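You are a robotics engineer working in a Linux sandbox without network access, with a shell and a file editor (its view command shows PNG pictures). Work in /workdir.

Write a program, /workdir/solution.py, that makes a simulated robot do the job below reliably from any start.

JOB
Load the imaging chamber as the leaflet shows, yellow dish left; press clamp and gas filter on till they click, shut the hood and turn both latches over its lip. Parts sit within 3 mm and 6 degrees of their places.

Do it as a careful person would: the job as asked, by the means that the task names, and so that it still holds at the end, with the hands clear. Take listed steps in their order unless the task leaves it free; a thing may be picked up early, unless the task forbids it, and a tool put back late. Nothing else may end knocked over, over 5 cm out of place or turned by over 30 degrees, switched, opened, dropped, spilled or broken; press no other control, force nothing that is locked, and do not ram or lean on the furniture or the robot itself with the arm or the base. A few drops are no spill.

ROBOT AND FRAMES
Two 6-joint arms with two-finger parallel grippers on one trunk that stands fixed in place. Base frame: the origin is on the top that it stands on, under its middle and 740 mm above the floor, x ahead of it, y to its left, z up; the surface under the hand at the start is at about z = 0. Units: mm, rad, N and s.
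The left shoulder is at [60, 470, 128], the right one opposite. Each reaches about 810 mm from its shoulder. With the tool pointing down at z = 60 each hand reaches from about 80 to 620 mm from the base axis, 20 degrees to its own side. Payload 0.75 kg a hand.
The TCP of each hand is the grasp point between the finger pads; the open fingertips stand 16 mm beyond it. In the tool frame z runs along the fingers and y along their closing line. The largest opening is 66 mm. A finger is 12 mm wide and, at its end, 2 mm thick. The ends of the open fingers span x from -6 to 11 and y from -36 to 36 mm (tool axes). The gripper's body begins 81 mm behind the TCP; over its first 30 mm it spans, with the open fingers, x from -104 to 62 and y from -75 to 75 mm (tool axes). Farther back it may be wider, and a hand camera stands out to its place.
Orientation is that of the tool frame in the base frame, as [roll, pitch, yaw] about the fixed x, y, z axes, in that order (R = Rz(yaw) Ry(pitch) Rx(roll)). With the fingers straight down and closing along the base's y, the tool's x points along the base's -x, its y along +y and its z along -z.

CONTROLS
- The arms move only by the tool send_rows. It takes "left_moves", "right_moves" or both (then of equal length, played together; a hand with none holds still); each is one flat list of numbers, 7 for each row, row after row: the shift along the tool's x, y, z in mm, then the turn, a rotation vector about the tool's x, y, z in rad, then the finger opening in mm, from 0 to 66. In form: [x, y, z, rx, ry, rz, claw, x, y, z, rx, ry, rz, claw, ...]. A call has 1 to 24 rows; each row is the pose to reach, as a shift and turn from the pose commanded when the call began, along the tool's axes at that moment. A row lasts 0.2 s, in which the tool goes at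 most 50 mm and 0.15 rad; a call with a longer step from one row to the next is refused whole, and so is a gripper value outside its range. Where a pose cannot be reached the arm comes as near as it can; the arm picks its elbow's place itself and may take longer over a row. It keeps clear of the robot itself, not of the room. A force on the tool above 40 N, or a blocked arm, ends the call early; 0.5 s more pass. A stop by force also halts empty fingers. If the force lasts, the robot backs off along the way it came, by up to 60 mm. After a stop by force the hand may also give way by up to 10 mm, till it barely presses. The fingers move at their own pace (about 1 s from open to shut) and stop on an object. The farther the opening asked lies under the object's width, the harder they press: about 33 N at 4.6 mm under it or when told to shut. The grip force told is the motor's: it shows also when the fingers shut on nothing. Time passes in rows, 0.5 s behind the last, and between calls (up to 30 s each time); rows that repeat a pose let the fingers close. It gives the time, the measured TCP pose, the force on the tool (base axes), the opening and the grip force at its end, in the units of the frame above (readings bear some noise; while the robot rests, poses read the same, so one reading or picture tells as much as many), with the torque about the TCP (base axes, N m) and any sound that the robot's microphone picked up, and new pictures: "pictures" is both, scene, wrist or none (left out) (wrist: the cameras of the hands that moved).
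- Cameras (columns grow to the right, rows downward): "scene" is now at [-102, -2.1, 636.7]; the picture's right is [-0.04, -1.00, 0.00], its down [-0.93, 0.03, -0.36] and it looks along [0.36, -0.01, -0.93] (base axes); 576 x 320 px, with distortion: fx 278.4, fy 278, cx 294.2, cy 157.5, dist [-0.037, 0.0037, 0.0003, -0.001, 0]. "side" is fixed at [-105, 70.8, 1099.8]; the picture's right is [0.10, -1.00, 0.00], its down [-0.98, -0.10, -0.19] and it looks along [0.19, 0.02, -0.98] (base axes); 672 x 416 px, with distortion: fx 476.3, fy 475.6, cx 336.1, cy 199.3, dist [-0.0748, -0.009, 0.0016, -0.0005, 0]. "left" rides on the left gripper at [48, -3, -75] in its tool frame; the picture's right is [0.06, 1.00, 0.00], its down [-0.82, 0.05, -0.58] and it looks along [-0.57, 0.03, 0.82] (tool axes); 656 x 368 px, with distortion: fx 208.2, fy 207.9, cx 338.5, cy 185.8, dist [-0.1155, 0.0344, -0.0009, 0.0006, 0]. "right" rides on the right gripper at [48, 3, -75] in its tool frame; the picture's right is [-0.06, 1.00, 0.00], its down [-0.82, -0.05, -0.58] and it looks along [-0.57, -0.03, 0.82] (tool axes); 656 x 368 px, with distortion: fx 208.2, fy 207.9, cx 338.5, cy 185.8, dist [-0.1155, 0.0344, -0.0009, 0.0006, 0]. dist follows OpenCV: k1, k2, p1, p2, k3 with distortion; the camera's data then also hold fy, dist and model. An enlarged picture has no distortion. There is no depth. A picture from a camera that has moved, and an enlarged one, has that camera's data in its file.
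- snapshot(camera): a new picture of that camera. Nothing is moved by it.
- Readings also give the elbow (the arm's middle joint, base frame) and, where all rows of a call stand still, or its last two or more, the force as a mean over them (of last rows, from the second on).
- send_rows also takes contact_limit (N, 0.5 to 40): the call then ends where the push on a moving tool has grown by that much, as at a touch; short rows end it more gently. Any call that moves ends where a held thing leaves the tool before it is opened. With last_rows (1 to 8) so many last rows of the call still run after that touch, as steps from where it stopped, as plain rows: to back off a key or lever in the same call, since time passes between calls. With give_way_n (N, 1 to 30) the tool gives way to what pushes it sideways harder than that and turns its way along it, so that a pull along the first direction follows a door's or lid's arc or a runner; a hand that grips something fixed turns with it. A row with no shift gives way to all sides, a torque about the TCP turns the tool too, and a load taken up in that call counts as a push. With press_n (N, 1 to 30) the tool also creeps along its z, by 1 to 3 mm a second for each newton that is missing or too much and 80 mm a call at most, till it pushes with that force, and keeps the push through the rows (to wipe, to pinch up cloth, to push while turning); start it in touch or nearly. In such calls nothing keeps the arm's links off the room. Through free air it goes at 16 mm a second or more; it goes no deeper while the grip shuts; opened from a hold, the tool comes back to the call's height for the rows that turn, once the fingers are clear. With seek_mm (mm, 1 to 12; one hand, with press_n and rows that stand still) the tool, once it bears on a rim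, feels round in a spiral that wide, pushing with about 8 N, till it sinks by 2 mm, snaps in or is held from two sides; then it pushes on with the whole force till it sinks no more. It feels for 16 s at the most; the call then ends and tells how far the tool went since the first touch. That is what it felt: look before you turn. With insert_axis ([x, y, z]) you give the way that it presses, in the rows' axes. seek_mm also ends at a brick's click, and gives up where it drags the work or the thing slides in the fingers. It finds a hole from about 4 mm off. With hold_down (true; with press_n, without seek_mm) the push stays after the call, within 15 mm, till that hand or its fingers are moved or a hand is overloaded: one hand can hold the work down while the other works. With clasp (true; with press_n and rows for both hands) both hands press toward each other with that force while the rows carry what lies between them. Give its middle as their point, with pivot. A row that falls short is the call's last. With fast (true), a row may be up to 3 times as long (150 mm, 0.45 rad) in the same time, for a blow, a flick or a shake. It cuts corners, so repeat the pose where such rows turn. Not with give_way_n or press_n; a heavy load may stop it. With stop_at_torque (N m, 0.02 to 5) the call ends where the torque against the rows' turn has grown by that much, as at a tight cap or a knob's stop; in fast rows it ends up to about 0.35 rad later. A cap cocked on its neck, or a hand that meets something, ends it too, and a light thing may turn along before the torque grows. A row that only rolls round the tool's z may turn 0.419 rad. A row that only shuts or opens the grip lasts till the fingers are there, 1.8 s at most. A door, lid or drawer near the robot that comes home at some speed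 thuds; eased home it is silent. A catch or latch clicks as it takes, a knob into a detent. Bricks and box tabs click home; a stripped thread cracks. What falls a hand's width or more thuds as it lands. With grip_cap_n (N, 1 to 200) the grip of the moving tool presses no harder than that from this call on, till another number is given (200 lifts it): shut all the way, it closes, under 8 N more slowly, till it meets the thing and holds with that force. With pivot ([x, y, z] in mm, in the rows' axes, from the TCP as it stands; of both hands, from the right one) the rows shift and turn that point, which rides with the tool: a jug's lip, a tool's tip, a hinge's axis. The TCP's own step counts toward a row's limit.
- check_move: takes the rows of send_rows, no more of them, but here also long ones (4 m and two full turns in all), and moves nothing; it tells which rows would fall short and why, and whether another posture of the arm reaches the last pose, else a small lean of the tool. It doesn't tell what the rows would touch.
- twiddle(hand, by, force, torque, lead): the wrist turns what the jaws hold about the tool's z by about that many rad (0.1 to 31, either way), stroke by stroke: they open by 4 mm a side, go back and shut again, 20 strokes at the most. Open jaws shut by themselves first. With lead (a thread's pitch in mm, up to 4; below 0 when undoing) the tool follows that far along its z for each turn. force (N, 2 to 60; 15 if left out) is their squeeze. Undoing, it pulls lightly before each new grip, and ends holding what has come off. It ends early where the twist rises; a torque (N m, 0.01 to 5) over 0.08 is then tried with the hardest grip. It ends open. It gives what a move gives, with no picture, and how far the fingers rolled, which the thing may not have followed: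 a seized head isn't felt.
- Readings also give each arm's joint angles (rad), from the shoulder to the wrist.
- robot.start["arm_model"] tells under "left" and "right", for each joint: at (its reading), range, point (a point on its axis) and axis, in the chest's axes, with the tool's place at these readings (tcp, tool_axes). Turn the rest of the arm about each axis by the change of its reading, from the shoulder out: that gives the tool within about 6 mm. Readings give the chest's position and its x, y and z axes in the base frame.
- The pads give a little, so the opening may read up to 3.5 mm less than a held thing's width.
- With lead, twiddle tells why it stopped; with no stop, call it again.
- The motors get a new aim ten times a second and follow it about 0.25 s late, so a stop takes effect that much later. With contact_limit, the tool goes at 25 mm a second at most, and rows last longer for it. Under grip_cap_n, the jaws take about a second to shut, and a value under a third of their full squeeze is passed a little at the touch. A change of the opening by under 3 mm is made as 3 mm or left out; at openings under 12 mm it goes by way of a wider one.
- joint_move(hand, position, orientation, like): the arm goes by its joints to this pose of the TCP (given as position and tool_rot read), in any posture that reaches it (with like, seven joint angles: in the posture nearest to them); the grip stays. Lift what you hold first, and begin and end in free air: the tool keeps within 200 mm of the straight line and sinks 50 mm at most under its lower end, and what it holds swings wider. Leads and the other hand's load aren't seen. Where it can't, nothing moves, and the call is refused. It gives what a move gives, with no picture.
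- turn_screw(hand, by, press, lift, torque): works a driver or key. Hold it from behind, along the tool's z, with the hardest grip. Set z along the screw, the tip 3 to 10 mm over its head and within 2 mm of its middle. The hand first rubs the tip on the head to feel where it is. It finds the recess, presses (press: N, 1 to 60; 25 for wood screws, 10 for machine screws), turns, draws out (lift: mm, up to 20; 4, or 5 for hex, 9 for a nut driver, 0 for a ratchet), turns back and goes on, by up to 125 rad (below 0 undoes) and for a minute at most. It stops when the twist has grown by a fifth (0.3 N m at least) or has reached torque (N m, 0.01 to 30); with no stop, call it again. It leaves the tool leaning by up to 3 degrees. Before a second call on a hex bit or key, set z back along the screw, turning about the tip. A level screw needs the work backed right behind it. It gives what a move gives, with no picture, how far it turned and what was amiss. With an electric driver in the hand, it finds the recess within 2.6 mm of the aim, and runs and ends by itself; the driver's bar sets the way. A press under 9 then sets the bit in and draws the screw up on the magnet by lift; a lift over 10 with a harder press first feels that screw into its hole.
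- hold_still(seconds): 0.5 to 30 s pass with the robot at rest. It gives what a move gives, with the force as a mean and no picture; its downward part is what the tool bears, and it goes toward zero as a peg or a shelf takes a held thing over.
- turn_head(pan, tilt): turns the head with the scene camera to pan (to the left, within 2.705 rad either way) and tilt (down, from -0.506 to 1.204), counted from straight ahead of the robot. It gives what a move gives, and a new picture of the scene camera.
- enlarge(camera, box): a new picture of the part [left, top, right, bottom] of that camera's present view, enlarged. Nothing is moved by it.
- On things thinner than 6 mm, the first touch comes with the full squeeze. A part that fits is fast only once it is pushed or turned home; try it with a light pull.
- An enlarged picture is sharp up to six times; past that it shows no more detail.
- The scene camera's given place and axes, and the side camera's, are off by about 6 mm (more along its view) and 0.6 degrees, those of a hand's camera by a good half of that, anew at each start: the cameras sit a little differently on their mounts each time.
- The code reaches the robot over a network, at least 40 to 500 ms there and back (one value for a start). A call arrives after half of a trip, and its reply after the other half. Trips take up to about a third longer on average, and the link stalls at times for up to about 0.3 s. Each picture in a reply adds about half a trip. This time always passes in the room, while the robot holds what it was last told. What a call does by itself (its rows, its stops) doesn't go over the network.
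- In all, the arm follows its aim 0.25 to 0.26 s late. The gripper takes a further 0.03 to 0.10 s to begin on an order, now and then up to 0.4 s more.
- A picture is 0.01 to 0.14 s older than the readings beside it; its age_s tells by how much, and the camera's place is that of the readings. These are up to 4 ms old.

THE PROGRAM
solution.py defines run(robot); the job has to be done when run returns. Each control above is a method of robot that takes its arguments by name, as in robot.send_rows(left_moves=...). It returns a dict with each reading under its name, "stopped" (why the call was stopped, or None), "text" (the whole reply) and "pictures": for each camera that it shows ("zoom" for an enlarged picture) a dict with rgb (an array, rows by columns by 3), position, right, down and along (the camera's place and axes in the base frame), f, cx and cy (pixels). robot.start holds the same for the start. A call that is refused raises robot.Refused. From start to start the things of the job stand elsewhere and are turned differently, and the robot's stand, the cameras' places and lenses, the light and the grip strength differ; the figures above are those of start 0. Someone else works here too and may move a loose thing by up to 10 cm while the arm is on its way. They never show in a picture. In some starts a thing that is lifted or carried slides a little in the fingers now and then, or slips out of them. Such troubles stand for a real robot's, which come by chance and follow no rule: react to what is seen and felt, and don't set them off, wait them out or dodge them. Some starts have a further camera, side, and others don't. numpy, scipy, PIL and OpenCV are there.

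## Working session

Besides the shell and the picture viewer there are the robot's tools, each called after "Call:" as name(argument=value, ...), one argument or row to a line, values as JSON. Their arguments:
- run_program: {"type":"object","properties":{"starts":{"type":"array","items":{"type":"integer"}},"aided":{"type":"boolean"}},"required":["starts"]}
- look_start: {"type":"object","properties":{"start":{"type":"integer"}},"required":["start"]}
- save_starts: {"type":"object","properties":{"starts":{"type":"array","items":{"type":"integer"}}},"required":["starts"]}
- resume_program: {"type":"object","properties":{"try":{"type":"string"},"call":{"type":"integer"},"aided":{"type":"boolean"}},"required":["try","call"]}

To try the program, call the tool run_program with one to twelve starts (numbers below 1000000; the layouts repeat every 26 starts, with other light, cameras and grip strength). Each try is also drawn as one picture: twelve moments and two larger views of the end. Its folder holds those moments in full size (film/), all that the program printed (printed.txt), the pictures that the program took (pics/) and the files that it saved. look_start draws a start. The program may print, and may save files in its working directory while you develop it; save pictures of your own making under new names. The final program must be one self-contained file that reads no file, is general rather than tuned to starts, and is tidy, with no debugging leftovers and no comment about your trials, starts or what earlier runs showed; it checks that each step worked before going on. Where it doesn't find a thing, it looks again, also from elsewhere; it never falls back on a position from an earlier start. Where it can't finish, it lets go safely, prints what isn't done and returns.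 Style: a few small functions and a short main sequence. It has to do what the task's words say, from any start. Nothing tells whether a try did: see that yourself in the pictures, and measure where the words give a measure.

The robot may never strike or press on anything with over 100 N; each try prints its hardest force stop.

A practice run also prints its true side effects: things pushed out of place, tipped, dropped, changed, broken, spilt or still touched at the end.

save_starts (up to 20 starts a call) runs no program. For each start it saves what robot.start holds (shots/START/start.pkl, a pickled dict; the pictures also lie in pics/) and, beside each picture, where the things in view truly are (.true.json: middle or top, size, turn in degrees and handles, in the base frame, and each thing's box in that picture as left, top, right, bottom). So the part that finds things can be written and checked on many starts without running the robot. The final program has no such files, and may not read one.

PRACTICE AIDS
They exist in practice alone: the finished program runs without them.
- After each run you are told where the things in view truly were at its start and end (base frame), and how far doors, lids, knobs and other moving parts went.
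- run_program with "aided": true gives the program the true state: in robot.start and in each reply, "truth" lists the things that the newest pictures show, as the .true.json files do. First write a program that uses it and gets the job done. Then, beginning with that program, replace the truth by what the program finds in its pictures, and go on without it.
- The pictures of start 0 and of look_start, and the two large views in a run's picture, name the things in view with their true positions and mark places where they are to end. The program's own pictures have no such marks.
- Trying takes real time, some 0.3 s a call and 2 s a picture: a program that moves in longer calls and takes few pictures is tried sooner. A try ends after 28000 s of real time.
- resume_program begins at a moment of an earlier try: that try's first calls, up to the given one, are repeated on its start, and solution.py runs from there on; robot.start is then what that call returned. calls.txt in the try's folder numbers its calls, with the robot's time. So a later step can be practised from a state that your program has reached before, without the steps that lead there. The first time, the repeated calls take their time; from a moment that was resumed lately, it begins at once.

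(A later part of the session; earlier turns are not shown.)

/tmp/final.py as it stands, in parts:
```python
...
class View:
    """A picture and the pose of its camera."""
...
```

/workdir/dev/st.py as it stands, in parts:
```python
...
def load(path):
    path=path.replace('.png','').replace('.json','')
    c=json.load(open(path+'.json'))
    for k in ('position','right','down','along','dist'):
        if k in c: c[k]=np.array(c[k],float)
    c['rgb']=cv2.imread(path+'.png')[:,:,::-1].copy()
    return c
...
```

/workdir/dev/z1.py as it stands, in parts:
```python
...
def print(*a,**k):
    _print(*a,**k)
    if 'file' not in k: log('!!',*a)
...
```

Call:
run_program(
  starts=[112,113,114,115,116,117,118,119,120,121,122,123],
  aided=true,
)

```text
start 112: the program ran to its end; ended at 752 s after 448 calls; force stops 0; side effects: none; picture: runs/054_start112/film.png
truly, at the start (base frame, mm): wick trough middle [274.0, 217.0, 10.0], turned -91.0 degrees; dish carrier middle [205.0, 242.0, 17.0], turned -87.0 degrees; imaging dish middle [27.0, -271.0, 7.0], turned -120.0 degrees; dish cover middle [214.0, -161.0, 5.0], turned -75.0 degrees; imaging dish middle [72.0, -164.0, 7.0], turned -68.0 degrees; dish cover middle [310.0, -177.0, 5.0], turned -70.0 degrees; dish clamp middle [56.0, 256.0, 8.0], turned -75.0 degrees; gas filter middle [381.0, -177.0, 24.0], turned -59.0 degrees; chamber hood middle [316.0, 20.0, 85.0], turned to 105.0 degrees (shut 0.0, open 105.0); filter peg middle [381.0, -177.0, 7.0], turned -59.0 degrees; leaflet middle [452.0, 387.0, 133.0], turned -101.0 degrees; right hood latch middle [137.0, -36.0, 38.0], turned to 0.0 degrees (shut 90.0, open 0.0); left hood latch middle [137.0, 76.0, 38.0], turned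 to 0.0 degrees (shut 90.0, open 0.0)
truly, at the end (base frame, mm): wick trough middle [247.0, 19.0, 26.0], turned -90.0 degrees; dish carrier middle [195.0, 19.0, 33.0], turned -90.0 degrees; imaging dish middle [196.0, 53.0, 26.0], turned -119.0 degrees; dish cover middle [196.0, 53.0, 31.0], turned -74.0 degrees; imaging dish middle [195.0, -15.0, 26.0], turned -68.0 degrees; dish cover middle [196.0, -16.0, 31.0], turned -69.0 degrees; dish clamp middle [195.0, 19.0, 45.0], turned -90.0 degrees; gas filter middle [215.0, -90.0, 42.0], turned -59.0 degrees; leaflet middle [452.0, 387.0, 133.0], turned -101.0 degrees; filter peg middle [381.0, -177.0, 7.0], turned -59.0 degrees
truly, parts that move: chamber hood turns from 0 (shut) to 105 (open) degrees: 105 at the start, -0 to 105 on the way, -0 at the end; right hood latch turns from 90 (shut) to 0 (open) degrees: 0 at the start, 0 to 90 on the way, 90 at the end; left hood latch turns from 90 (shut) to 0 (open) degrees: 0 at the start, 0 to 90 on the way, 90 at the end
The chamber is loaded, shut and latched.

start 113: the program ran to its end; ended at 696 s after 457 calls; force stops 0; side effects: none; picture: runs/054_start113/film.png
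truly, at the start (base frame, mm): wick trough middle [237.0, 330.0, 10.0], turned -79.0 degrees; dish carrier middle [150.0, 306.0, 17.0], turned -97.0 degrees; imaging dish middle [-3.0, -167.0, 7.0], turned -80.0 degrees; dish cover middle [157.0, -150.0, 5.0], turned -90.0 degrees; imaging dish middle [92.0, -132.0, 7.0], turned -114.0 degrees; dish cover middle [22.0, -90.0, 5.0], turned -73.0 degrees; dish clamp middle [7.0, 206.0, 8.0], turned -76.0 degrees; gas filter middle [280.0, -200.0, 24.0], turned -107.0 degrees; leaflet middle [402.0, 367.0, 133.0], turned -92.0 degrees; filter peg middle [280.0, -200.0, 7.0], turned -107.0 degrees; chamber hood middle [266.0, 70.0, 85.0], turned to 105.0 degrees (shut 0.0, open 105.0)
truly, at the end (base frame, mm): wick trough middle [197.0, 70.0, 26.0], turned -90.0 degrees; dish carrier middle [146.0, 69.0, 33.0], turned -90.0 degrees; imaging dish middle [146.0, 104.0, 26.0], turned -79.0 degrees; dish cover middle [146.0, 35.0, 31.0], turned -90.0 degrees; imaging dish middle [146.0, 35.0, 26.0], turned -112.0 degrees; dish cover middle [146.0, 104.0, 31.0], turned -70.0 degrees; dish clamp middle [146.0, 69.0, 45.0], turned -90.0 degrees; gas filter middle [165.0, -40.0, 42.0], turned -109.0 degrees; leaflet middle [402.0, 367.0, 133.0], turned -92.0 degrees; filter peg middle [280.0, -200.0, 7.0], turned -107.0 degrees; left hood latch middle [88.0, 125.0, 38.0], turned to 90.0 degrees (shut 90.0, open 0.0)
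truly, parts that move: chamber hood turns from 0 (shut) to 105 (open) degrees: 105 at the start, -0 to 105 on the way, -0 at the end; left hood latch turns from 90 (shut) to 0 (open) degrees: 0 at the start, 0 to 90 on the way, 90 at the end; right hood latch turns from 90 (shut) to 0 (open) degrees: 0 at the start, 0 to 90 on the way, 90 at the end
The chamber is loaded, shut and latched.

start 114: the program ran to its end; ended at 744 s after 460 calls; force stops 0; side effects: none; picture: runs/054_start114/film.png
truly, at the start (base frame, mm): wick trough middle [304.0, 240.0, 10.0], turned -83.0 degrees; dish carrier middle [212.0, 256.0, 17.0], turned -82.0 degrees; imaging dish middle [62.0, -135.0, 7.0], turned -58.0 degrees; dish cover middle [177.0, -154.0, 5.0], turned -103.0 degrees; imaging dish middle [91.0, -213.0, 7.0], turned -108.0 degrees; dish cover middle [114.0, -298.0, 5.0], turned -62.0 degrees; dish clamp middle [89.0, 213.0, 8.0], turned -105.0 degrees; gas filter middle [302.0, -259.0, 24.0], turned -90.0 degrees; leaflet middle [443.0, 404.0, 133.0], turned -89.0 degrees; chamber hood middle [316.0, 20.0, 85.0], turned to 105.0 degrees (shut 0.0, open 105.0); right hood latch middle [137.0, -36.0, 38.0], turned to 0.0 degrees (shut 90.0, open 0.0); left hood latch middle [137.0, 76.0, 38.0], turned to 0.0 degrees (shut 90.0, open 0.0); filter peg middle [302.0, -259.0, 7.0], turned -90.0 degrees
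truly, at the end (base frame, mm): wick trough middle [247.0, 20.0, 26.0], turned -90.0 degrees; dish carrier middle [196.0, 19.0, 33.0], turned -90.0 degrees; imaging dish middle [197.0, 54.0, 26.0], turned -56.0 degrees; dish cover middle [196.0, 53.0, 31.0], turned -103.0 degrees; imaging dish middle [196.0, -15.0, 26.0], turned -107.0 degrees; dish cover middle [196.0, -15.0, 31.0], turned -92.0 degrees; dish clamp middle [196.0, 19.0, 45.0], turned -90.0 degrees; gas filter middle [215.0, -90.0, 42.0], turned -90.0 degrees; leaflet middle [443.0, 404.0, 133.0], turned -89.0 degrees; filter peg middle [302.0, -259.0, 7.0], turned -90.0 degrees
truly, parts that move: chamber hood turns from 0 (shut) to 105 (open) degrees: 105 at the start, -0 to 105 on the way, -0 at the end; right hood latch turns from 90 (shut) to 0 (open) degrees: 0 at the start, 0 to 90 on the way, 90 at the end; left hood latch turns from 90 (shut) to 0 (open) degrees: 0 at the start, 0 to 90 on the way, 90 at the end
The chamber is loaded, shut and latched.

start 115: the program ran to its end; ended at 804 s after 496 calls; force stops 0; side effects: none; picture: runs/054_start115/film.png
truly, at the start (base frame, mm): wick trough middle [414.0, 108.0, 10.0], turned -83.0 degrees; dish carrier middle [205.0, 227.0, 17.0], turned -81.0 degrees; imaging dish middle [110.0, -260.0, 7.0], turned -69.0 degrees; dish cover middle [249.0, -188.0, 5.0], turned -95.0 degrees; imaging dish middle [118.0, -179.0, 7.0], turned -98.0 degrees; dish cover middle [329.0, -277.0, 5.0], turned -89.0 degrees; dish clamp middle [8.0, 235.0, 8.0], turned -100.0 degrees; gas filter middle [341.0, -181.0, 24.0], turned -58.0 degrees; chamber hood middle [316.0, 20.0, 85.0], turned to 105.0 degrees (shut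 0.0, open 105.0); filter peg middle [341.0, -181.0, 7.0], turned -58.0 degrees; left hood latch middle [137.0, 76.0, 38.0], turned to 0.0 degrees (shut 90.0, open 0.0); right hood latch middle [137.0, -36.0, 38.0], turned to 0.0 degrees (shut 90.0, open 0.0); leaflet middle [435.0, 407.0, 133.0], turned -90.0 degrees
truly, at the end (base frame, mm): wick trough middle [247.0, 19.0, 26.0], turned -90.0 degrees; dish carrier middle [196.0, 19.0, 33.0], turned -90.0 degrees; imaging dish middle [196.0, 54.0, 26.0], turned -72.0 degrees; dish cover middle [196.0, -15.0, 31.0], turned -125.0 degrees; imaging dish middle [196.0, -14.0, 26.0], turned -129.0 degrees; dish cover middle [196.0, 53.0, 31.0], turned -105.0 degrees; dish clamp middle [196.0, 19.0, 45.0], turned -90.0 degrees; gas filter middle [215.0, -90.0, 42.0], turned -27.0 degrees; leaflet middle [435.0, 407.0, 133.0], turned -90.0 degrees; filter peg middle [341.0, -181.0, 7.0], turned -58.0 degrees
truly, parts that move: chamber hood turns from 0 (shut) to 105 (open) degrees: 105 at the start, -0 to 105 on the way, -0 at the end; left hood latch turns from 90 (shut) to 0 (open) degrees: 0 at the start, 0 to 90 on the way, 90 at the end; right hood latch turns from 90 (shut) to 0 (open) degrees: 0 at the start, 0 to 90 on the way, 90 at the end
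the clamp is not where it was
The chamber is loaded, shut and latched.

start 116: the program ran to its end; ended at 803 s after 497 calls; force stops 0; side effects: none; picture: runs/054_start116/film.png
truly, at the start (base frame, mm): wick trough middle [327.0, 219.0, 10.0], turned -92.0 degrees; dish carrier middle [192.0, 222.0, 17.0], turned -81.0 degrees; imaging dish middle [150.0, -290.0, 7.0], turned -91.0 degrees; dish cover middle [70.0, -71.0, 5.0], turned -71.0 degrees; imaging dish middle [48.0, -184.0, 7.0], turned -87.0 degrees; dish cover middle [229.0, -291.0, 5.0], turned -109.0 degrees; dish clamp middle [65.0, 202.0, 8.0], turned -73.0 degrees; gas filter middle [358.0, -155.0, 24.0], turned -88.0 degrees; chamber hood middle [316.0, 20.0, 85.0], turned to 105.0 degrees (shut 0.0, open 105.0); filter peg middle [358.0, -155.0, 7.0], turned -88.0 degrees; left hood latch middle [137.0, 76.0, 38.0], turned to 0.0 degrees (shut 90.0, open 0.0); right hood latch middle [137.0, -36.0, 38.0], turned to 0.0 degrees (shut 90.0, open 0.0); leaflet middle [464.0, 382.0, 133.0], turned -93.0 degrees
truly, at the end (base frame, mm): wick trough middle [247.0, 20.0, 26.0], turned -90.0 degrees; dish carrier middle [195.0, 20.0, 33.0], turned -90.0 degrees; imaging dish middle [195.0, 54.0, 26.0], turned -93.0 degrees; dish cover middle [195.0, 55.0, 31.0], turned -102.0 degrees; imaging dish middle [195.0, -14.0, 26.0], turned -79.0 degrees; dish cover middle [195.0, -15.0, 31.0], turned -109.0 degrees; dish clamp middle [195.0, 20.0, 45.0], turned -90.0 degrees; gas filter middle [215.0, -90.0, 42.0], turned -73.0 degrees; leaflet middle [464.0, 382.0, 133.0], turned -93.0 degrees; filter peg middle [357.0, -156.0, 7.0], turned -88.0 degrees
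truly, parts that move: chamber hood turns from 0 (shut) to 105 (open) degrees: 105 at the start, -0 to 105 on the way, -0 at the end; left hood latch turns from 90 (shut) to 0 (open) degrees: 0 at the start, 0 to 90 on the way, 90 at the end; right hood latch turns from 90 (shut) to 0 (open) degrees: 0 at the start, 0 to 90 on the way, 90 at the end
the red dish is not where it was
The chamber is loaded, shut and latched.

start 117: the program ran to its end; ended at 878 s after 500 calls; force stops 0; side effects: none; picture: runs/054_start117/film.png
truly, at the start (base frame, mm): wick trough middle [284.0, 242.0, 10.0], turned -89.0 degrees; dish carrier middle [154.0, 323.0, 17.0], turned -86.0 degrees; imaging dish middle [81.0, -207.0, 7.0], turned -61.0 degrees; dish cover middle [195.0, -159.0, 5.0], turned -91.0 degrees; imaging dish middle [18.0, -85.0, 7.0], turned -122.0 degrees; dish cover middle [221.0, -249.0, 5.0], turned -101.0 degrees; dish clamp middle [33.0, 290.0, 8.0], turned -67.0 degrees; gas filter middle [263.0, -112.0, 24.0], turned -101.0 degrees; leaflet middle [420.0, 308.0, 133.0], turned -93.0 degrees; chamber hood middle [266.0, 70.0, 85.0], turned to 105.0 degrees (shut 0.0, open 105.0); left hood latch middle [87.0, 126.0, 38.0], turned to 0.0 degrees (shut 90.0, open 0.0); filter peg middle [263.0, -112.0, 7.0], turned -101.0 degrees
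truly, at the end (base frame, mm): wick trough middle [197.0, 70.0, 26.0], turned -90.0 degrees; dish carrier middle [146.0, 70.0, 33.0], turned -90.0 degrees; imaging dish middle [146.0, 105.0, 26.0], turned -60.0 degrees; dish cover middle [146.0, 105.0, 31.0], turned -106.0 degrees; imaging dish middle [146.0, 37.0, 26.0], turned -135.0 degrees; dish cover middle [145.0, 36.0, 31.0], turned -130.0 degrees; dish clamp middle [146.0, 70.0, 45.0], turned -90.0 degrees; gas filter middle [165.0, -40.0, 42.0], turned -131.0 degrees; leaflet middle [420.0, 308.0, 133.0], turned -93.0 degrees; filter peg middle [263.0, -113.0, 7.0], turned -101.0 degrees; left hood latch middle [88.0, 125.0, 38.0], turned to 90.0 degrees (shut 90.0, open 0.0)
truly, parts that move: chamber hood turns from 0 (shut) to 105 (open) degrees: 105 at the start, -0 to 105 on the way, -0 at the end; left hood latch turns from 90 (shut) to 0 (open) degrees: 0 at the start, 0 to 90 on the way, 90 at the end; right hood latch turns from 90 (shut) to 0 (open) degrees: 0 at the start, 0 to 90 on the way, 90 at the end
the trough has been moved
The chamber is loaded, shut and latched.

start 118: the program ran to its end; ended at 999 s after 497 calls; force stops 0; side effects: none; picture: runs/054_start118/film.png
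truly, at the start (base frame, mm): wick trough middle [280.0, 255.0, 10.0], turned -92.0 degrees; dish carrier middle [216.0, 292.0, 17.0], turned -87.0 degrees; imaging dish middle [53.0, -230.0, 7.0], turned -73.0 degrees; dish cover middle [131.0, -192.0, 5.0], turned -123.0 degrees; imaging dish middle [61.0, -92.0, 7.0], turned -129.0 degrees; dish cover middle [238.0, -276.0, 5.0], turned -118.0 degrees; dish clamp middle [30.0, 205.0, 8.0], turned -102.0 degrees; gas filter middle [293.0, -178.0, 24.0], turned -72.0 degrees; chamber hood middle [316.0, 20.0, 85.0], turned to 105.0 degrees (shut 0.0, open 105.0); filter peg middle [293.0, -178.0, 7.0], turned -72.0 degrees; right hood latch middle [137.0, -36.0, 38.0], turned to 0.0 degrees (shut 90.0, open 0.0); leaflet middle [440.0, 351.0, 133.0], turned -97.0 degrees; left hood latch middle [137.0, 76.0, 38.0], turned to 0.0 degrees (shut 90.0, open 0.0)
truly, at the end (base frame, mm): wick trough middle [247.0, 19.0, 26.0], turned -90.0 degrees; dish carrier middle [196.0, 19.0, 33.0], turned -90.0 degrees; imaging dish middle [196.0, 53.0, 26.0], turned -72.0 degrees; dish cover middle [196.0, 53.0, 31.0], turned -123.0 degrees; imaging dish middle [196.0, -14.0, 26.0], turned -130.0 degrees; dish cover middle [197.0, -14.0, 31.0], turned -149.0 degrees; dish clamp middle [196.0, 19.0, 45.0], turned -90.0 degrees; gas filter middle [215.0, -90.0, 42.0], turned -88.0 degrees; leaflet middle [440.0, 351.0, 133.0], turned -97.0 degrees; filter peg middle [293.0, -179.0, 7.0], turned -72.0 degrees
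truly, parts that move: chamber hood turns from 0 (shut) to 105 (open) degrees: 105 at the start, -0 to 105 on the way, -0 at the end; right hood latch turns from 90 (shut) to 0 (open) degrees: 0 at the start, 0 to 90 on the way, 90 at the end; left hood latch turns from 90 (shut) to 0 (open) degrees: 0 at the start, 0 to 90 on the way, 90 at the end
the cover of the red dish is not where it was
The chamber is loaded, shut and latched.

start 119: the program ran to its end; ended at 723 s after 469 calls; force stops 0; side effects: none; picture: runs/054_start119/film.png
truly, at the start (base frame, mm): wick trough middle [281.0, 209.0, 10.0], turned -85.0 degrees; dish carrier middle [194.0, 290.0, 17.0], turned -77.0 degrees; imaging dish middle [108.0, -296.0, 7.0], turned -107.0 degrees; dish cover middle [218.0, -199.0, 5.0], turned -67.0 degrees; imaging dish middle [19.0, -136.0, 7.0], turned -78.0 degrees; dish cover middle [236.0, -270.0, 5.0], turned -81.0 degrees; dish clamp middle [81.0, 223.0, 8.0], turned -122.0 degrees; gas filter middle [305.0, -180.0, 24.0], turned -64.0 degrees; chamber hood middle [316.0, 20.0, 85.0], turned to 105.0 degrees (shut 0.0, open 105.0); filter peg middle [305.0, -180.0, 7.0], turned -64.0 degrees; left hood latch middle [137.0, 76.0, 38.0], turned to 0.0 degrees (shut 90.0, open 0.0); leaflet middle [449.0, 365.0, 133.0], turned -100.0 degrees; right hood latch middle [137.0, -36.0, 38.0], turned to 0.0 degrees (shut 90.0, open 0.0)
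truly, at the end (base frame, mm): wick trough middle [248.0, 20.0, 26.0], turned -90.0 degrees; dish carrier middle [197.0, 19.0, 33.0], turned -90.0 degrees; imaging dish middle [196.0, 53.0, 26.0], turned -137.0 degrees; dish cover middle [196.0, -16.0, 31.0], turned -67.0 degrees; imaging dish middle [197.0, -15.0, 26.0], turned -65.0 degrees; dish cover middle [196.0, 53.0, 31.0], turned -64.0 degrees; dish clamp middle [197.0, 19.0, 45.0], turned -90.0 degrees; gas filter middle [215.0, -90.0, 42.0], turned -80.0 degrees; leaflet middle [449.0, 365.0, 133.0], turned -100.0 degrees; filter peg middle [304.0, -180.0, 7.0], turned -64.0 degrees
truly, parts that move: chamber hood turns from 0 (shut) to 105 (open) degrees: 105 at the start, -0 to 105 on the way, -0 at the end; left hood latch turns from 90 (shut) to 0 (open) degrees: 0 at the start, 0 to 90 on the way, 90 at the end; right hood latch turns from 90 (shut) to 0 (open) degrees: 0 at the start, 0 to 90 on the way, 90 at the end
The chamber is loaded, shut and latched.

start 120: the program ran to its end; ended at 509 s after 321 calls; force stops 0; side effects: none; picture: runs/054_start120/film.png
truly, at the start (base frame, mm): wick trough middle [286.0, 230.0, 10.0], turned -90.0 degrees; dish carrier middle [203.0, 282.0, 17.0], turned -106.0 degrees; imaging dish middle [121.0, -301.0, 7.0], turned -66.0 degrees; dish cover middle [212.0, -176.0, 5.0], turned -97.0 degrees; imaging dish middle [43.0, -114.0, 7.0], turned -82.0 degrees; dish cover middle [131.0, -226.0, 5.0], turned -100.0 degrees; dish clamp middle [78.0, 226.0, 8.0], turned -80.0 degrees; gas filter middle [280.0, -231.0, 24.0], turned -108.0 degrees; chamber hood middle [316.0, 20.0, 85.0], turned to 105.0 degrees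 (shut 0.0, open 105.0); filter peg middle [280.0, -231.0, 7.0], turned -108.0 degrees; left hood latch middle [137.0, 76.0, 38.0], turned to 0.0 degrees (shut 90.0, open 0.0); leaflet middle [426.0, 363.0, 133.0], turned -91.0 degrees; right hood latch middle [137.0, -36.0, 38.0], turned to 0.0 degrees (shut 90.0, open 0.0)
truly, at the end (base frame, mm): wick trough middle [173.0, 122.0, 31.0], turned -93.0 degrees; dish carrier middle [203.0, 282.0, 17.0], turned -106.0 degrees; imaging dish middle [121.0, -301.0, 7.0], turned -66.0 degrees; dish cover middle [212.0, -176.0, 5.0], turned -97.0 degrees; imaging dish middle [43.0, -114.0, 7.0], turned -82.0 degrees; dish cover middle [131.0, -226.0, 5.0], turned -100.0 degrees; dish clamp middle [78.0, 226.0, 8.0], turned -80.0 degrees; gas filter middle [280.0, -231.0, 24.0], turned -108.0 degrees; leaflet middle [426.0, 363.0, 133.0], turned -91.0 degrees; filter peg middle [280.0, -231.0, 7.0], turned -108.0 degrees
truly, parts that move: chamber hood turns from 0 (shut) to 105 (open) degrees: 105 at the start, 105 to 105 on the way, 105 at the end; left hood latch turns from 90 (shut) to 0 (open) degrees: 0 at the start, 0 to 0 on the way, 0 at the end; right hood latch turns from 90 (shut) to 0 (open) degrees: 0 at the start, 0 to 0 on the way, 0 at the end
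the left hand was stopped: stopped in row 13 (left hand): the held thing left the tool; the commanded pose is now the measured one
the trough has been moved
the trough has been moved
the trough is not where it was
the trough is not where it was
the trough is not where it was
the trough is not in the fingers
the trough is not where it was
Not done: load the trough, load the carrier, load the yellow dish, load the red dish, load the cover of the yellow dish, load the cover of the red dish, load the clamp, load the gas filter, shut the hood, turn the left latch, turn the right latch

start 121: the program ran to its end; ended at 763 s after 448 calls; force stops 0; side effects: none; picture: runs/054_start121/film.png
truly, at the start (base frame, mm): wick trough middle [244.0, 158.0, 10.0], turned -96.0 degrees; dish carrier middle [168.0, 190.0, 17.0], turned -82.0 degrees; imaging dish middle [93.0, -296.0, 7.0], turned -81.0 degrees; dish cover middle [198.0, -209.0, 5.0], turned -84.0 degrees; imaging dish middle [-5.0, -220.0, 7.0], turned -64.0 degrees; dish cover middle [263.0, -344.0, 5.0], turned -105.0 degrees; dish clamp middle [38.0, 124.0, 8.0], turned -117.0 degrees; gas filter middle [369.0, -190.0, 24.0], turned -113.0 degrees; leaflet middle [406.0, 308.0, 133.0], turned -96.0 degrees; filter peg middle [369.0, -190.0, 7.0], turned -113.0 degrees
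truly, at the end (base frame, mm): wick trough middle [197.0, -30.0, 26.0], turned -90.0 degrees; dish carrier middle [145.0, -31.0, 33.0], turned -90.0 degrees; imaging dish middle [146.0, 3.0, 26.0], turned -64.0 degrees; dish cover middle [146.0, 2.0, 31.0], turned -83.0 degrees; imaging dish middle [145.0, -64.0, 26.0], turned -64.0 degrees; dish cover middle [145.0, -64.0, 31.0], turned -104.0 degrees; dish clamp middle [145.0, -31.0, 45.0], turned -90.0 degrees; gas filter middle [165.0, -140.0, 42.0], turned -112.0 degrees; leaflet middle [406.0, 308.0, 133.0], turned -96.0 degrees; filter peg middle [369.0, -190.0, 7.0], turned -113.0 degrees
truly, parts that move: chamber hood turns from 0 (shut) to 105 (open) degrees: 105 at the start, -0 to 105 on the way, -0 at the end; left hood latch turns from 90 (shut) to 0 (open) degrees: 0 at the start, 0 to 90 on the way, 90 at the end; right hood latch turns from 90 (shut) to 0 (open) degrees: 0 at the start, 0 to 90 on the way, 90 at the end
The chamber is loaded, shut and latched.

start 122: the program ran to its end; ended at 781 s after 466 calls; force stops 0; side effects: none; picture: runs/054_start122/film.png
truly, at the start (base frame, mm): wick trough middle [275.0, 296.0, 10.0], turned -88.0 degrees; dish carrier middle [206.0, 218.0, 17.0], turned -89.0 degrees; imaging dish middle [23.0, -196.0, 7.0], turned -116.0 degrees; dish cover middle [267.0, -166.0, 5.0], turned -81.0 degrees; imaging dish middle [92.0, -161.0, 7.0], turned -81.0 degrees; dish cover middle [327.0, -295.0, 5.0], turned -111.0 degrees; dish clamp middle [18.0, 244.0, 8.0], turned -76.0 degrees; gas filter middle [337.0, -194.0, 24.0], turned -93.0 degrees; chamber hood middle [316.0, 20.0, 85.0], turned to 105.0 degrees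 (shut 0.0, open 105.0); right hood latch middle [137.0, -36.0, 38.0], turned to 0.0 degrees (shut 90.0, open 0.0); left hood latch middle [137.0, 76.0, 38.0], turned to 0.0 degrees (shut 90.0, open 0.0); leaflet middle [436.0, 377.0, 133.0], turned -87.0 degrees; filter peg middle [337.0, -194.0, 7.0], turned -93.0 degrees
truly, at the end (base frame, mm): wick trough middle [247.0, 20.0, 26.0], turned -90.0 degrees; dish carrier middle [196.0, 19.0, 33.0], turned -90.0 degrees; imaging dish middle [196.0, 54.0, 26.0], turned -115.0 degrees; dish cover middle [196.0, -15.0, 31.0], turned -98.0 degrees; imaging dish middle [196.0, -14.0, 26.0], turned -79.0 degrees; dish cover middle [196.0, 54.0, 31.0], turned -110.0 degrees; dish clamp middle [196.0, 19.0, 45.0], turned -90.0 degrees; gas filter middle [215.0, -90.0, 42.0], turned -93.0 degrees; leaflet middle [436.0, 377.0, 133.0], turned -87.0 degrees; filter peg middle [336.0, -195.0, 7.0], turned -93.0 degrees
truly, parts that move: chamber hood turns from 0 (shut) to 105 (open) degrees: 105 at the start, -0 to 105 on the way, -0 at the end; right hood latch turns from 90 (shut) to 0 (open) degrees: 0 at the start, 0 to 90 on the way, 90 at the end; left hood latch turns from 90 (shut) to 0 (open) degrees: 0 at the start, 0 to 90 on the way, 90 at the end
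The chamber is loaded, shut and latched.

start 123: the program ran to its end; ended at 895 s after 496 calls; force stops 0; side effects: none; picture: runs/054_start123/film.png
truly, at the start (base frame, mm): wick trough middle [315.0, 282.0, 10.0], turned -101.0 degrees; dish carrier middle [212.0, 228.0, 17.0], turned -91.0 degrees; imaging dish middle [35.0, -196.0, 7.0], turned -123.0 degrees; dish cover middle [265.0, -222.0, 5.0], turned -97.0 degrees; imaging dish middle [145.0, -205.0, 7.0], turned -85.0 degrees; dish cover middle [113.0, -306.0, 5.0], turned -59.0 degrees; dish clamp middle [18.0, 167.0, 8.0], turned -81.0 degrees; gas filter middle [359.0, -184.0, 24.0], turned -59.0 degrees; chamber hood middle [316.0, 20.0, 85.0], turned to 105.0 degrees (shut 0.0, open 105.0); filter peg middle [359.0, -184.0, 7.0], turned -59.0 degrees; leaflet middle [465.0, 409.0, 133.0], turned -91.0 degrees; right hood latch middle [137.0, -36.0, 38.0], turned to 0.0 degrees (shut 90.0, open 0.0); left hood latch middle [137.0, 76.0, 38.0], turned to 0.0 degrees (shut 90.0, open 0.0)
truly, at the end (base frame, mm): wick trough middle [247.0, 20.0, 26.0], turned -90.0 degrees; dish carrier middle [195.0, 20.0, 33.0], turned -90.0 degrees; imaging dish middle [196.0, 53.0, 26.0], turned -124.0 degrees; dish cover middle [195.0, -15.0, 31.0], turned -127.0 degrees; imaging dish middle [195.0, -15.0, 26.0], turned -115.0 degrees; dish cover middle [195.0, 54.0, 31.0], turned -14.0 degrees; dish clamp middle [195.0, 20.0, 45.0], turned -90.0 degrees; gas filter middle [215.0, -90.0, 42.0], turned -59.0 degrees; leaflet middle [465.0, 409.0, 133.0], turned -91.0 degrees; filter peg middle [359.0, -185.0, 7.0], turned -59.0 degrees
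truly, parts that move: chamber hood turns from 0 (shut) to 105 (open) degrees: 105 at the start, -0 to 105 on the way, -0 at the end; right hood latch turns from 90 (shut) to 0 (open) degrees: 0 at the start, 0 to 90 on the way, 90 at the end; left hood latch turns from 90 (shut) to 0 (open) degrees: 0 at the start, 0 to 90 on the way, 90 at the end
The chamber is loaded, shut and latched.
```

```bash
cd /workdir; awk '/>> set_down trough/{f=1} f{print}' runs/054_start120/log.txt | grep -v "look err\|marks\|LEAFLET\|CARRIER\|DISH\|CLAMP\|FILTER\|COVER\|settled" | cut -c1-170 | grep -v "^left t.*rows 1 " | head -150
```

```text
>> set_down trough
left t=104 rows 16 at [224.7  67.9  80.9] F [-1.3  4.3 -0.9] open 0.0 stopped in row 13 (left hand): the held thing left the tool; the commanded pose is now the measured 
!! the left hand was stopped: stopped in row 13 (left hand): the held thing left the tool; the commanded pose is now the measured one
>> let_go
left t=108 rows 7 at [222.7  69.  103.6] F [ 0.5 -1.3 -7.8] open 10.1 
left t=114 rows 24 at [248.4 470.2 254.4] F [-3.8 -1.1 -5.9] open 10.1 
>> load trough
    fit 32 TROUGH q=0.00 n=266 d=[1.  0.3 0.1] [-0.   0.  -0.1]
    fit 33 TROUGH q=0.00 n=266 d=[0.9 0.5 0.1] [-0.   0.  -0.2]
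    fit 34 TROUGH q=0.05 n=233 d=[ 0.2  0.3 -0.1] [-0.   0.   0.2]
    fit 35 TROUGH q=0.00 n=266 d=[ 1.1 -0.7  0.1] [ 0.  0. -0.]
    fit 36 TROUGH q=0.26 n=182 d=[0.3 4.2 0.1] [-0.   0.   0.2]
    fit 37 TROUGH q=0.36 n=266 d=[-5.2 -0.5  4. ] [ 0.3 -4.7  0.1]
    fit 38 TROUGH q=0.38 n=263 d=[-5.8 -1.5 -2.6] [-1.7 15.2 -1.5]
    fit 39 TROUGH q=0.57 n=266 d=[-5.5 -4.3 10.2] [ 0.9 -1.2  0. ]
>> plan_grip trough
   plan right yaw 90.0 lean -0.0 [-2.6  0.  28. ] seat yaw 90.0 3.1s
>> pick trough
right t=130 rows 1 at [ 250.  -466.4  256.7] F [-0.5  0.1  0.7] open 40.1 
right t=130 rows 1 at [ 250.  -466.4  256.7] F [0.5 0.1 0.7] open 40.1 
right t=138 rows 28 at [208.6  19.4 102.8] F [ -4.9 -16.2  -2.2] open 40.1 
right t=139 rows 1 at [208.6  19.5 102.8] F [ -3.9 -15.8  -2.4] open 40.1 
    fit 49 TROUGH q=0.47 n=263 d=[ 12.8 -14.2   1.8] [-0.9  6.1 -1. ]
    fit 50 TROUGH q=0.46 n=117 d=[-52.1  26.7   6.4] [-0.7  3.1 -0.2]
>> offset trough
   offset 20.08 4.17 [ 12.8 -14.2   1.8] [-0.9  6.1 -1. ]
!! the trough has been moved
>> let_go
right t=141 rows 1 at [213.6  17.8 110. ] F [-3.5 -9.7 -1.6] open 49.0 
right t=143 rows 6 at [213.9  17.6 126.6] F [-1.5 -3.7 -5.6] open 49.0 
right t=150 rows 28 at [ 248.3 -470.2  259.6] F [-2.1  0.8 -5.5] open 49.0 
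>> load trough
    fit 52 TROUGH q=0.05 n=266 d=[ 1.  -2.3  0. ] [-0.   0.  -0.2]
    fit 53 TROUGH q=0.00 n=266 d=[1.  0.  0.1] [-0.  0. -0.]
    fit 54 TROUGH q=0.05 n=228 d=[ 0.4 -1.7 -0.2] [-0.   0.   0.2]
    fit 55 TROUGH q=0.26 n=182 d=[0.4 4.3 0.1] [-0.   0.   0.2]
    fit 56 TROUGH q=0.38 n=174 d=[1.1 0.9 0.1] [-0.   0.   0.2]
    fit 57 TROUGH q=0.34 n=266 d=[-1.8 -0.9 -3.9] [1.5 0.4 0.9]
    fit 58 TROUGH q=0.51 n=266 d=[-1.1 -5.1  1.5] [ 1.2 -0.5  0.2]
    fit 59 TROUGH q=0.35 n=266 d=[-4.5 -1.4 -2.4] [-1.3 12.  -1.3]
    fit 60 TROUGH q=0.34 n=310 d=[-0.4 -0.2  6.5] [-0.  -8.8 -0.2]
    fit 61 TROUGH q=0.16 n=263 d=[-4.9 -3.6 -4.5] [ 0.9 15.2 -0. ]
    fit 62 TROUGH q=0.08 n=310 d=[ 6.3 -1.1  0.6] [ 0.  -0.1 -0.3]
    fit 63 TROUGH q=0.05 n=310 d=[ 1.9 -3.   0. ] [ 0.   0.  -0.3]
    fit 64 TROUGH q=0.13 n=310 d=[ 1.4 -1.4 -0.1] [ 0.   0.  -0.2]
    fit 65 TROUGH q=0.23 n=288 d=[-0.2 -0.  -0.1] [-0.   0.  -0.5]
    fit 66 TROUGH q=0.00 n=310 d=[1.8 1.  0.1] [ 0.   0.  -0.3]
    fit 67 TROUGH q=0.59 n=266 d=[-4.2 -0.1  7.4] [ 4.7 -2.5  1.9]
>> plan_grip trough
   plan right yaw 92.0 lean -0.0 [27.6  2.8 27.8] seat yaw 90.0 3.3s
>> pick trough
right t=176 rows 1 at [ 249.2 -468.   258.4] F [-1.6 -0.5  1.7] open 40.1 
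right t=177 rows 1 at [ 249.2 -468.   258.3] F [-1.1  0.   2. ] open 40.1 
right t=185 rows 30 at [241.6  42.8  96.1] F [ -3.3 -16.4  -2.3] open 40.1 
right t=186 rows 1 at [241.6  43.   95.8] F [ -3.3 -16.1  -2.4] open 40.1 
    fit 77 TROUGH q=0.57 n=203 d=[19.2  5.6 -5.6] [-2.2  3.8 -0.8]
    fit 78 TROUGH q=0.47 n=217 d=[20.1  7.7 -7.1] [-3.6  3.  -1.5]
>> offset trough
   offset 21.32 0.68 [19.2  5.6 -5.6] [-4.7  2.5 -0.9]
!! the trough has been moved
>> let_go
right t=188 rows 1 at [241.8  45.3  97.5] F [ -2.4 -13.7  -2. ] open 49.0 
right t=190 rows 7 at [236.9  41.1 105.9] F [ 1.7  5.7 -6.9] open 49.0 
right t=198 rows 30 at [ 250.8 -470.5  255.8] F [-4.9  0.3 -6.4] open 49.0 
>> load trough
    fit 80 TROUGH q=0.00 n=266 d=[1.  0.2 0.1] [-0.   0.  -0.1]
    fit 81 TROUGH q=0.03 n=266 d=[0.9 0.  0.1] [ 0.   0.  -0.2]
    fit 82 TROUGH q=0.00 n=266 d=[1.  0.9 0.1] [-0.  0.  0.]
    fit 83 TROUGH q=0.42 n=249 d=[-0.6 -7.  -0.3] [0.  0.  0.1]
    fit 84 TROUGH q=0.15 n=228 d=[ 0.4 -2.  -0.2] [-0.   0.   0.1]
    fit 85 TROUGH q=0.36 n=266 d=[-5.4 -0.3  3.1] [ 0.8 -1.3  0.4]
    fit 86 TROUGH q=0.56 n=266 d=[-5.4 -4.3 10.1] [ 1.  -1.2  0.1]
>> plan_grip trough
   plan left yaw -90.0 lean -0.0 [ 2.6  0.  28. ] seat yaw -90.0 6.6s
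>> pick trough
left t=222 rows 28 at [205.6  18.  102.7] F [-5.  14.  -3.4] open 40.1 
    fit 96 TROUGH q=0.42 n=310 d=[10.3  2.3 -3.7] [-0.8 -1.9 -0.7]
    fit 97 TROUGH q=0.39 n=113 d=[-50.8 -26.1  11.7] [-1.  -0.3 -0.5]
>> offset trough
   offset 11.49 -3.71 [10.3  2.3 -3.7] [ 0.   0.  -0.7]
left t=227 rows 9 at [215.7  21.   71.5] F [ 1.2 -4.   4.7] open 40.1 
left t=229 rows 8 at [217.1  20.2  77. ] F [-1.3  2.3  3. ] open 40.1 
left t=231 rows 7 at [217.8  19.4  80.4] F [ 1.1 -2.8  4.4] open 40.1 
left t=234 rows 7 at [217.9  18.4  79.8] F [-0.7  3.2  3.2] open 40.1 
    fit 99 TROUGH q=0.35 n=281 d=[3.1 1.2 0. ] [2.7 8.5 0.8]
    fit 100 TROUGH q=0.38 n=280 d=[1.7 1.9 0.5] [ 2.3 14.2  0.9]
!! the trough is not where it was
>> let_go
left t=239 rows 6 at [218.3  17.7 102.2] F [ 1.4 -2.9 -5.4] open 49.0 
left t=246 rows 28 at [249.  469.7 261.3] F [-4.7 -1.  -7.8] open 49.0 
>> load trough
    fit 102 TROUGH q=0.10 n=266 d=[ 1.  -2.1  0.1] [-0.   0.  -0.2]
    fit 103 TROUGH q=0.00 n=266 d=[ 1.  -0.1  0.1] [-0.  0.  0.]
    fit 104 TROUGH q=0.05 n=266 d=[1.  1.6 0.1] [ 0.  -0.  -0.3]
    fit 105 TROUGH q=0.46 n=190 d=[-0.1  9.1  0.3] [-0.   0.   0.2]
    fit 106 TROUGH q=0.15 n=228 d=[ 0.4 -1.8 -0.2] [-0.   0.   0.2]
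    fit 107 TROUGH q=0.39 n=266 d=[-4.9 -0.4  4.5] [ 0.3 -7.2  0.2]
    fit 108 TROUGH q=0.49 n=266 d=[-1.  -5.1  1.3] [ 1.1 -0.6  0.2]
    fit 109 TROUGH q=0.36 n=266 d=[-3.7 -1.2 -1.7] [-0.8  9.5 -1.1]
    fit 110 TROUGH q=0.36 n=310 d=[1.2 0.3 3.2] [-3.  -9.9 -1. ]
    fit 111 TROUGH q=0.16 n=310 d=[ 2.5 -4.4  3.9] [ 2.  -9.8 -0.2]
    fit 112 TROUGH q=0.10 n=310 d=[6.2 0.3 0.5] [-0.  -0.1 -0.3]
    fit 113 TROUGH q=0.13 n=310 d=[ 1.4 -0.9  0. ] [0.  0.  0.2]
    fit 114 TROUGH q=0.03 n=310 d=[ 1.9 -1.3  0.1] [ 0.   0.  -0.3]
    fit 115 TROUGH q=0.23 n=288 d=[-0.2 -0.  -0.1] [-0.   0.  -0.5]
    fit 116 TROUGH q=0.10 n=310 d=[6.4 0.8 0.7] [ 0.  -0.1 -0.4]
    fit 117 TROUGH q=0.59 n=266 d=[-4.3 -0.   7.3] [ 4.8 -2.2  1.9]
>> plan_grip trough
   plan left yaw -88.0 lean -0.0 [22.4  2.8 27.8] seat yaw -90.0 4.0s
>> pick trough
left t=280 rows 26 at [242.6  40.3 107.9] F [-3.3 14.2 -2.9] open 40.1 
    fit 127 TROUGH q=0.27 n=266 d=[21.7  5.7  3.8] [-3.3  4.8 -1.2]
    fit 128 TROUGH q=0.21 n=176 d=[34.5 19.  11.1] [12.8 -1.   3.3]
!! the trough is not where it was
>> let_go
left t=286 rows 7 at [239.2  39.4 128.8] F [ 0.5 -1.4 -7.6] open 49.0 
left t=293 rows 26 at [249.  470.  260.9] F [-4.8 -1.2 -8.5] open 49.0 
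>> load trough
    fit 130 TROUGH q=0.08 n=266 d=[0.9 0.5 0.1] [ 0.   0.  -0.2]
    fit 131 TROUGH q=0.00 n=266 d=[ 1.  -0.2  0.1] [-0.  0. -0.]
    fit 132 TROUGH q=0.31 n=167 d=[ 1.1 -4.5 -0.2] [-0.   0.   0.2]
    fit 133 TROUGH q=0.15 n=228 d=[ 0.4 -1.9 -0.2] [-0.   0.   0.2]
    fit 134 TROUGH q=0.03 n=266 d=[1.1 0.3 0.1] [ 0.  -0.  -0.3]
    fit 135 TROUGH q=0.36 n=264 d=[ 7.  -0.7  9.8] [0.6 9.5 0.4]
    fit 136 TROUGH q=0.55 n=266 d=[-5.3 -4.2  9.7] [ 0.9 -1.   0. ]
    fit 137 TROUGH q=0.39 n=266 d=[-3.8 -1.2 -1.6] [-0.7  9.6 -1.1]
    fit 138 TROUGH q=0.35 n=310 d=[1.3 0.2 4. ] [ -3.6 -10.9  -1.1]
    fit 139 TROUGH q=0.13 n=310 d=[ 2.6 -4.4  4.2] [  2.  -10.1  -0.3]
    fit 140 TROUGH q=0.13 n=310 d=[6.3 0.6 0.6] [ 0.  -0.1 -0.3]
    fit 141 TROUGH q=0.16 n=310 d=[ 1.3 -0.9 -0. ] [0.  0.  0.2]
    fit 142 TROUGH q=0.03 n=310 d=[1.7 0.1 0.1] [ 0.   0.  -0.3]
    fit 143 TROUGH q=0.05 n=310 d=[ 6.6 -0.1  0.6] [ 0.  -0.1 -0.4]
    fit 144 TROUGH q=0.23 n=288 d=[-0.2 -0.  -0. ] [-0.   0.  -0.5]
    fit 145 TROUGH q=0.39 n=266 d=[-1.2 -2.  -0.3] [-1.1 -1.8 -0.4]
    fit 146 TROUGH q=0.27 n=303 d=[-1.2  2.  -1.5] [-2.7  0.7 -1.1]
    fit 147 TROUGH q=0.10 n=310 d=[-0.5  5.2  1.8] [-1.8  1.1  1.1]
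    fit 148 TROUGH q=0.29 n=310 d=[-0.3  0.9  0.5] [-0.8  0.7 -0.7]
    fit 149 TROUGH q=0.18 n=310 d=[-0.4  0.6 -0.9] [-1.9 -1.5  1.3]
left t=328 rows 26 at [390.9  70.6 189.4] F [-10.7  14.4  -4.9] open 66.0 
    fit 151 TROUGH q=0.00 n=310 d=[-0.1 -2.8 -0. ] [-0.  -0.   0.2]
    fit 152 TROUGH q=0.02 n=104 d=[-0.  -0.6 -0. ] [ 0.   0.  -1.7]
    fit 153 TROUGH q=0.32 n=136 d=[ 1.8  5.4 -0.1] [-0.   0.  -2.3]
    fit 154 TROUGH q=0.18 n=304 d=[ 4.8  1.  -0.7] [-0.  -0.  -0.5]
    fit 155 TROUGH q=0.03 n=285 d=[-0.8 -0.3 -0. ] [-0.  -0.   0.2]
    fit 156 TROUGH q=0.79 n=20 d=[ 1.4  4.2 -1.5] [-1.4  1.4  0.1]
    fit 157 TROUGH q=0.39 n=113 d=[-6.3  4.3  2. ] [-1.6 -3.1  1. ]
    fit 158 TROUGH q=0.00 n=167 d=[0. 0. 0.] [0. 0. 0.]
    fit 159 TROUGH q=0.00 n=57 d=[-13.    0.9   4.7] [-1.5 -6.7 -1.6]
    fit 160 TROUGH q=0.45 n=264 d=[ 1.5 -0.3 -9.8] [-15.2  -3.    1. ]
left t=342 rows 24 at [246.7 468.8 263.1] F [ 6.3 -0.6  4.8] open 66.0 
```

View /workdir/runs/054_start120/film.png

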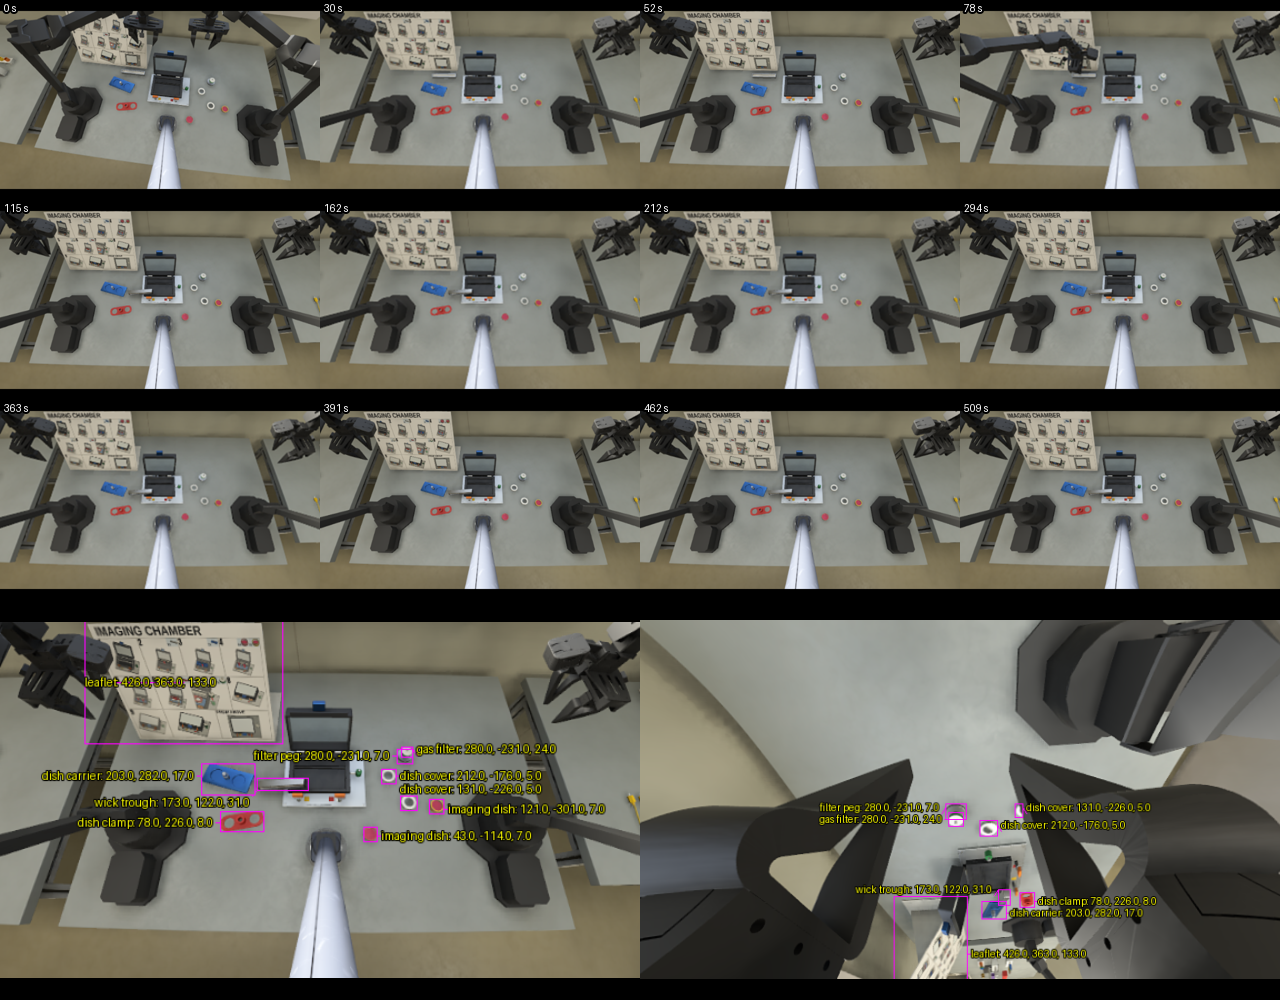

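```bash
cd /workdir; cat dev/zd.py; ls runs/054_start120/pics | grep -v json | head -70 | tr '\n' ' '; grep -n "enlarge\|snapshot" runs/054_start120/calls.txt | head -40 | cut -c1-150
```

```text
_done=set(); _set_down=set_down
import os
_rng=np.random.default_rng()
def set_down(hand,part,goal):
    if part.name in ('trough','carrier','cover of the yellow dish','cover of the red dish','clamp') and part.name not in _done and _rng.random()<_P.get(part.name,0):
        _done.add(part.name)
        end=shift(z=part.entry+20)@goal@inv(hand.hold); share=_rng.uniform(.55,1)
        hand.travel(nudge(hand.pose(),twist_to(hand.pose(),end)*share))
        at=hand.pose()@hand.hold
        hand.jaws(part.width+5); 
        raise Trouble('TEST: dropped %s at share %.2f, %s'%(part.name,share,(at-goal)[:3,3]))
    return _set_down(hand,part,goal)
_P={'trough':.5,'carrier':.8,'cover of the yellow dish':.4,'cover of the red dish':.4,'clamp':.6}
def shut_hood(cell): pass
def turn_latch(*a): pass
000_left.png 000_right.png 000_scene.png 000_side.png 011_scene.png 012_scene.png 013_zoom.png 014_side.png 015_zoom.png 018_left.png 019_left.png 021_right.png 022_right.png 024_scene.png 025_zoom.png 026_scene.png 027_zoom.png 028_zoom.png 029_zoom.png 030_zoom.png 031_zoom.png 032_side.png 034_zoom.png 035_scene.png 036_zoom.png 037_zoom.png 039_scene.png 040_zoom.png 041_zoom.png 043_scene.png 044_zoom.png 045_zoom.png 046_zoom.png 047_scene.png 048_zoom.png 049_zoom.png 050_scene.png 051_zoom.png 052_zoom.png 053_scene.png 054_zoom.png 055_zoom.png 056_scene.png 057_zoom.png 058_zoom.png 059_scene.png 060_zoom.png 061_zoom.png 065_left.png 068_left.png 074_left.png 077_left.png 082_left.png 091_scene.png 092_zoom.png 093_scene.png 094_zoom.png 095_zoom.png 096_zoom.png 097_zoom.png 099_zoom.png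 100_zoom.png 101_zoom.png 102_zoom.png 103_zoom.png 108_right.png 112_right.png 119_scene.png 120_zoom.png 121_scene.png 10:10 18.0 s snapshot
11:11 20.0 s enlarge
12:12 21.2 s snapshot
13:13 21.5 s enlarge
20:20 30.6 s snapshot
21:21 30.9 s enlarge
22:22 31.3 s snapshot
23:23 34.1 s enlarge
24:24 34.6 s enlarge
25:25 35.1 s enlarge
26:26 35.6 s enlarge
27:27 36.1 s enlarge
28:28 36.6 s snapshot
29:29 39.7 s enlarge
30:30 40.2 s snapshot
31:31 40.5 s enlarge
32:32 45.7 s enlarge
33:33 46.3 s snapshot
34:34 46.6 s enlarge
35:35 51.6 s enlarge
36:36 52.2 s snapshot
37:37 52.5 s enlarge
38:38 54.3 s enlarge
39:39 54.9 s enlarge
40:40 55.4 s snapshot
41:41 55.7 s enlarge
42:42 57.5 s enlarge
43:43 58.0 s snapshot
44:44 58.4 s enlarge
45:45 62.7 s enlarge
46:46 63.4 s snapshot
47:47 63.7 s enlarge
48:48 65.0 s enlarge
49:49 65.5 s snapshot
50:50 65.8 s enlarge
51:51 67.6 s enlarge
52:52 68.1 s snapshot
53:53 68.5 s enlarge
54:54 70.0 s enlarge
78:78 115.3 s snapshot
```

```bash
cd /workdir/dev; cat > x1.py <<'E'
from st import *
P='/workdir/runs/054_start120/pics/'
a,b=(View(load(P+n)) for n in ('025_zoom','092_zoom'))
print(a.rgb.shape,b.rgb.shape,a.focal,b.focal,a.centre,b.centre,a.rgb.mean((0,1)),b.rgb.mean((0,1)))
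d=np.abs(cv2.blur(a.rgb-b.rgb,(3,3))).max(2)
print(np.percentile(d,[50,90,97,99]))
im=np.hstack([a.rgb,b.rgb,np.dstack([(d*5).clip(0,255)]*3)]).astype(np.uint8)
cv2.imwrite('/workdir/pics/m.png',im[:,:,::-1])
E
python3 x1.py
```

```text
(320, 576, 3) (320, 576, 3) [348.6 348.6] [348.6 348.6] [288.5 169.3] [288.5 169.3] [120.33 121.04 115.52] [120.32 121.03 115.45]
[ 1.33  2.89  8.44 31.78]
```

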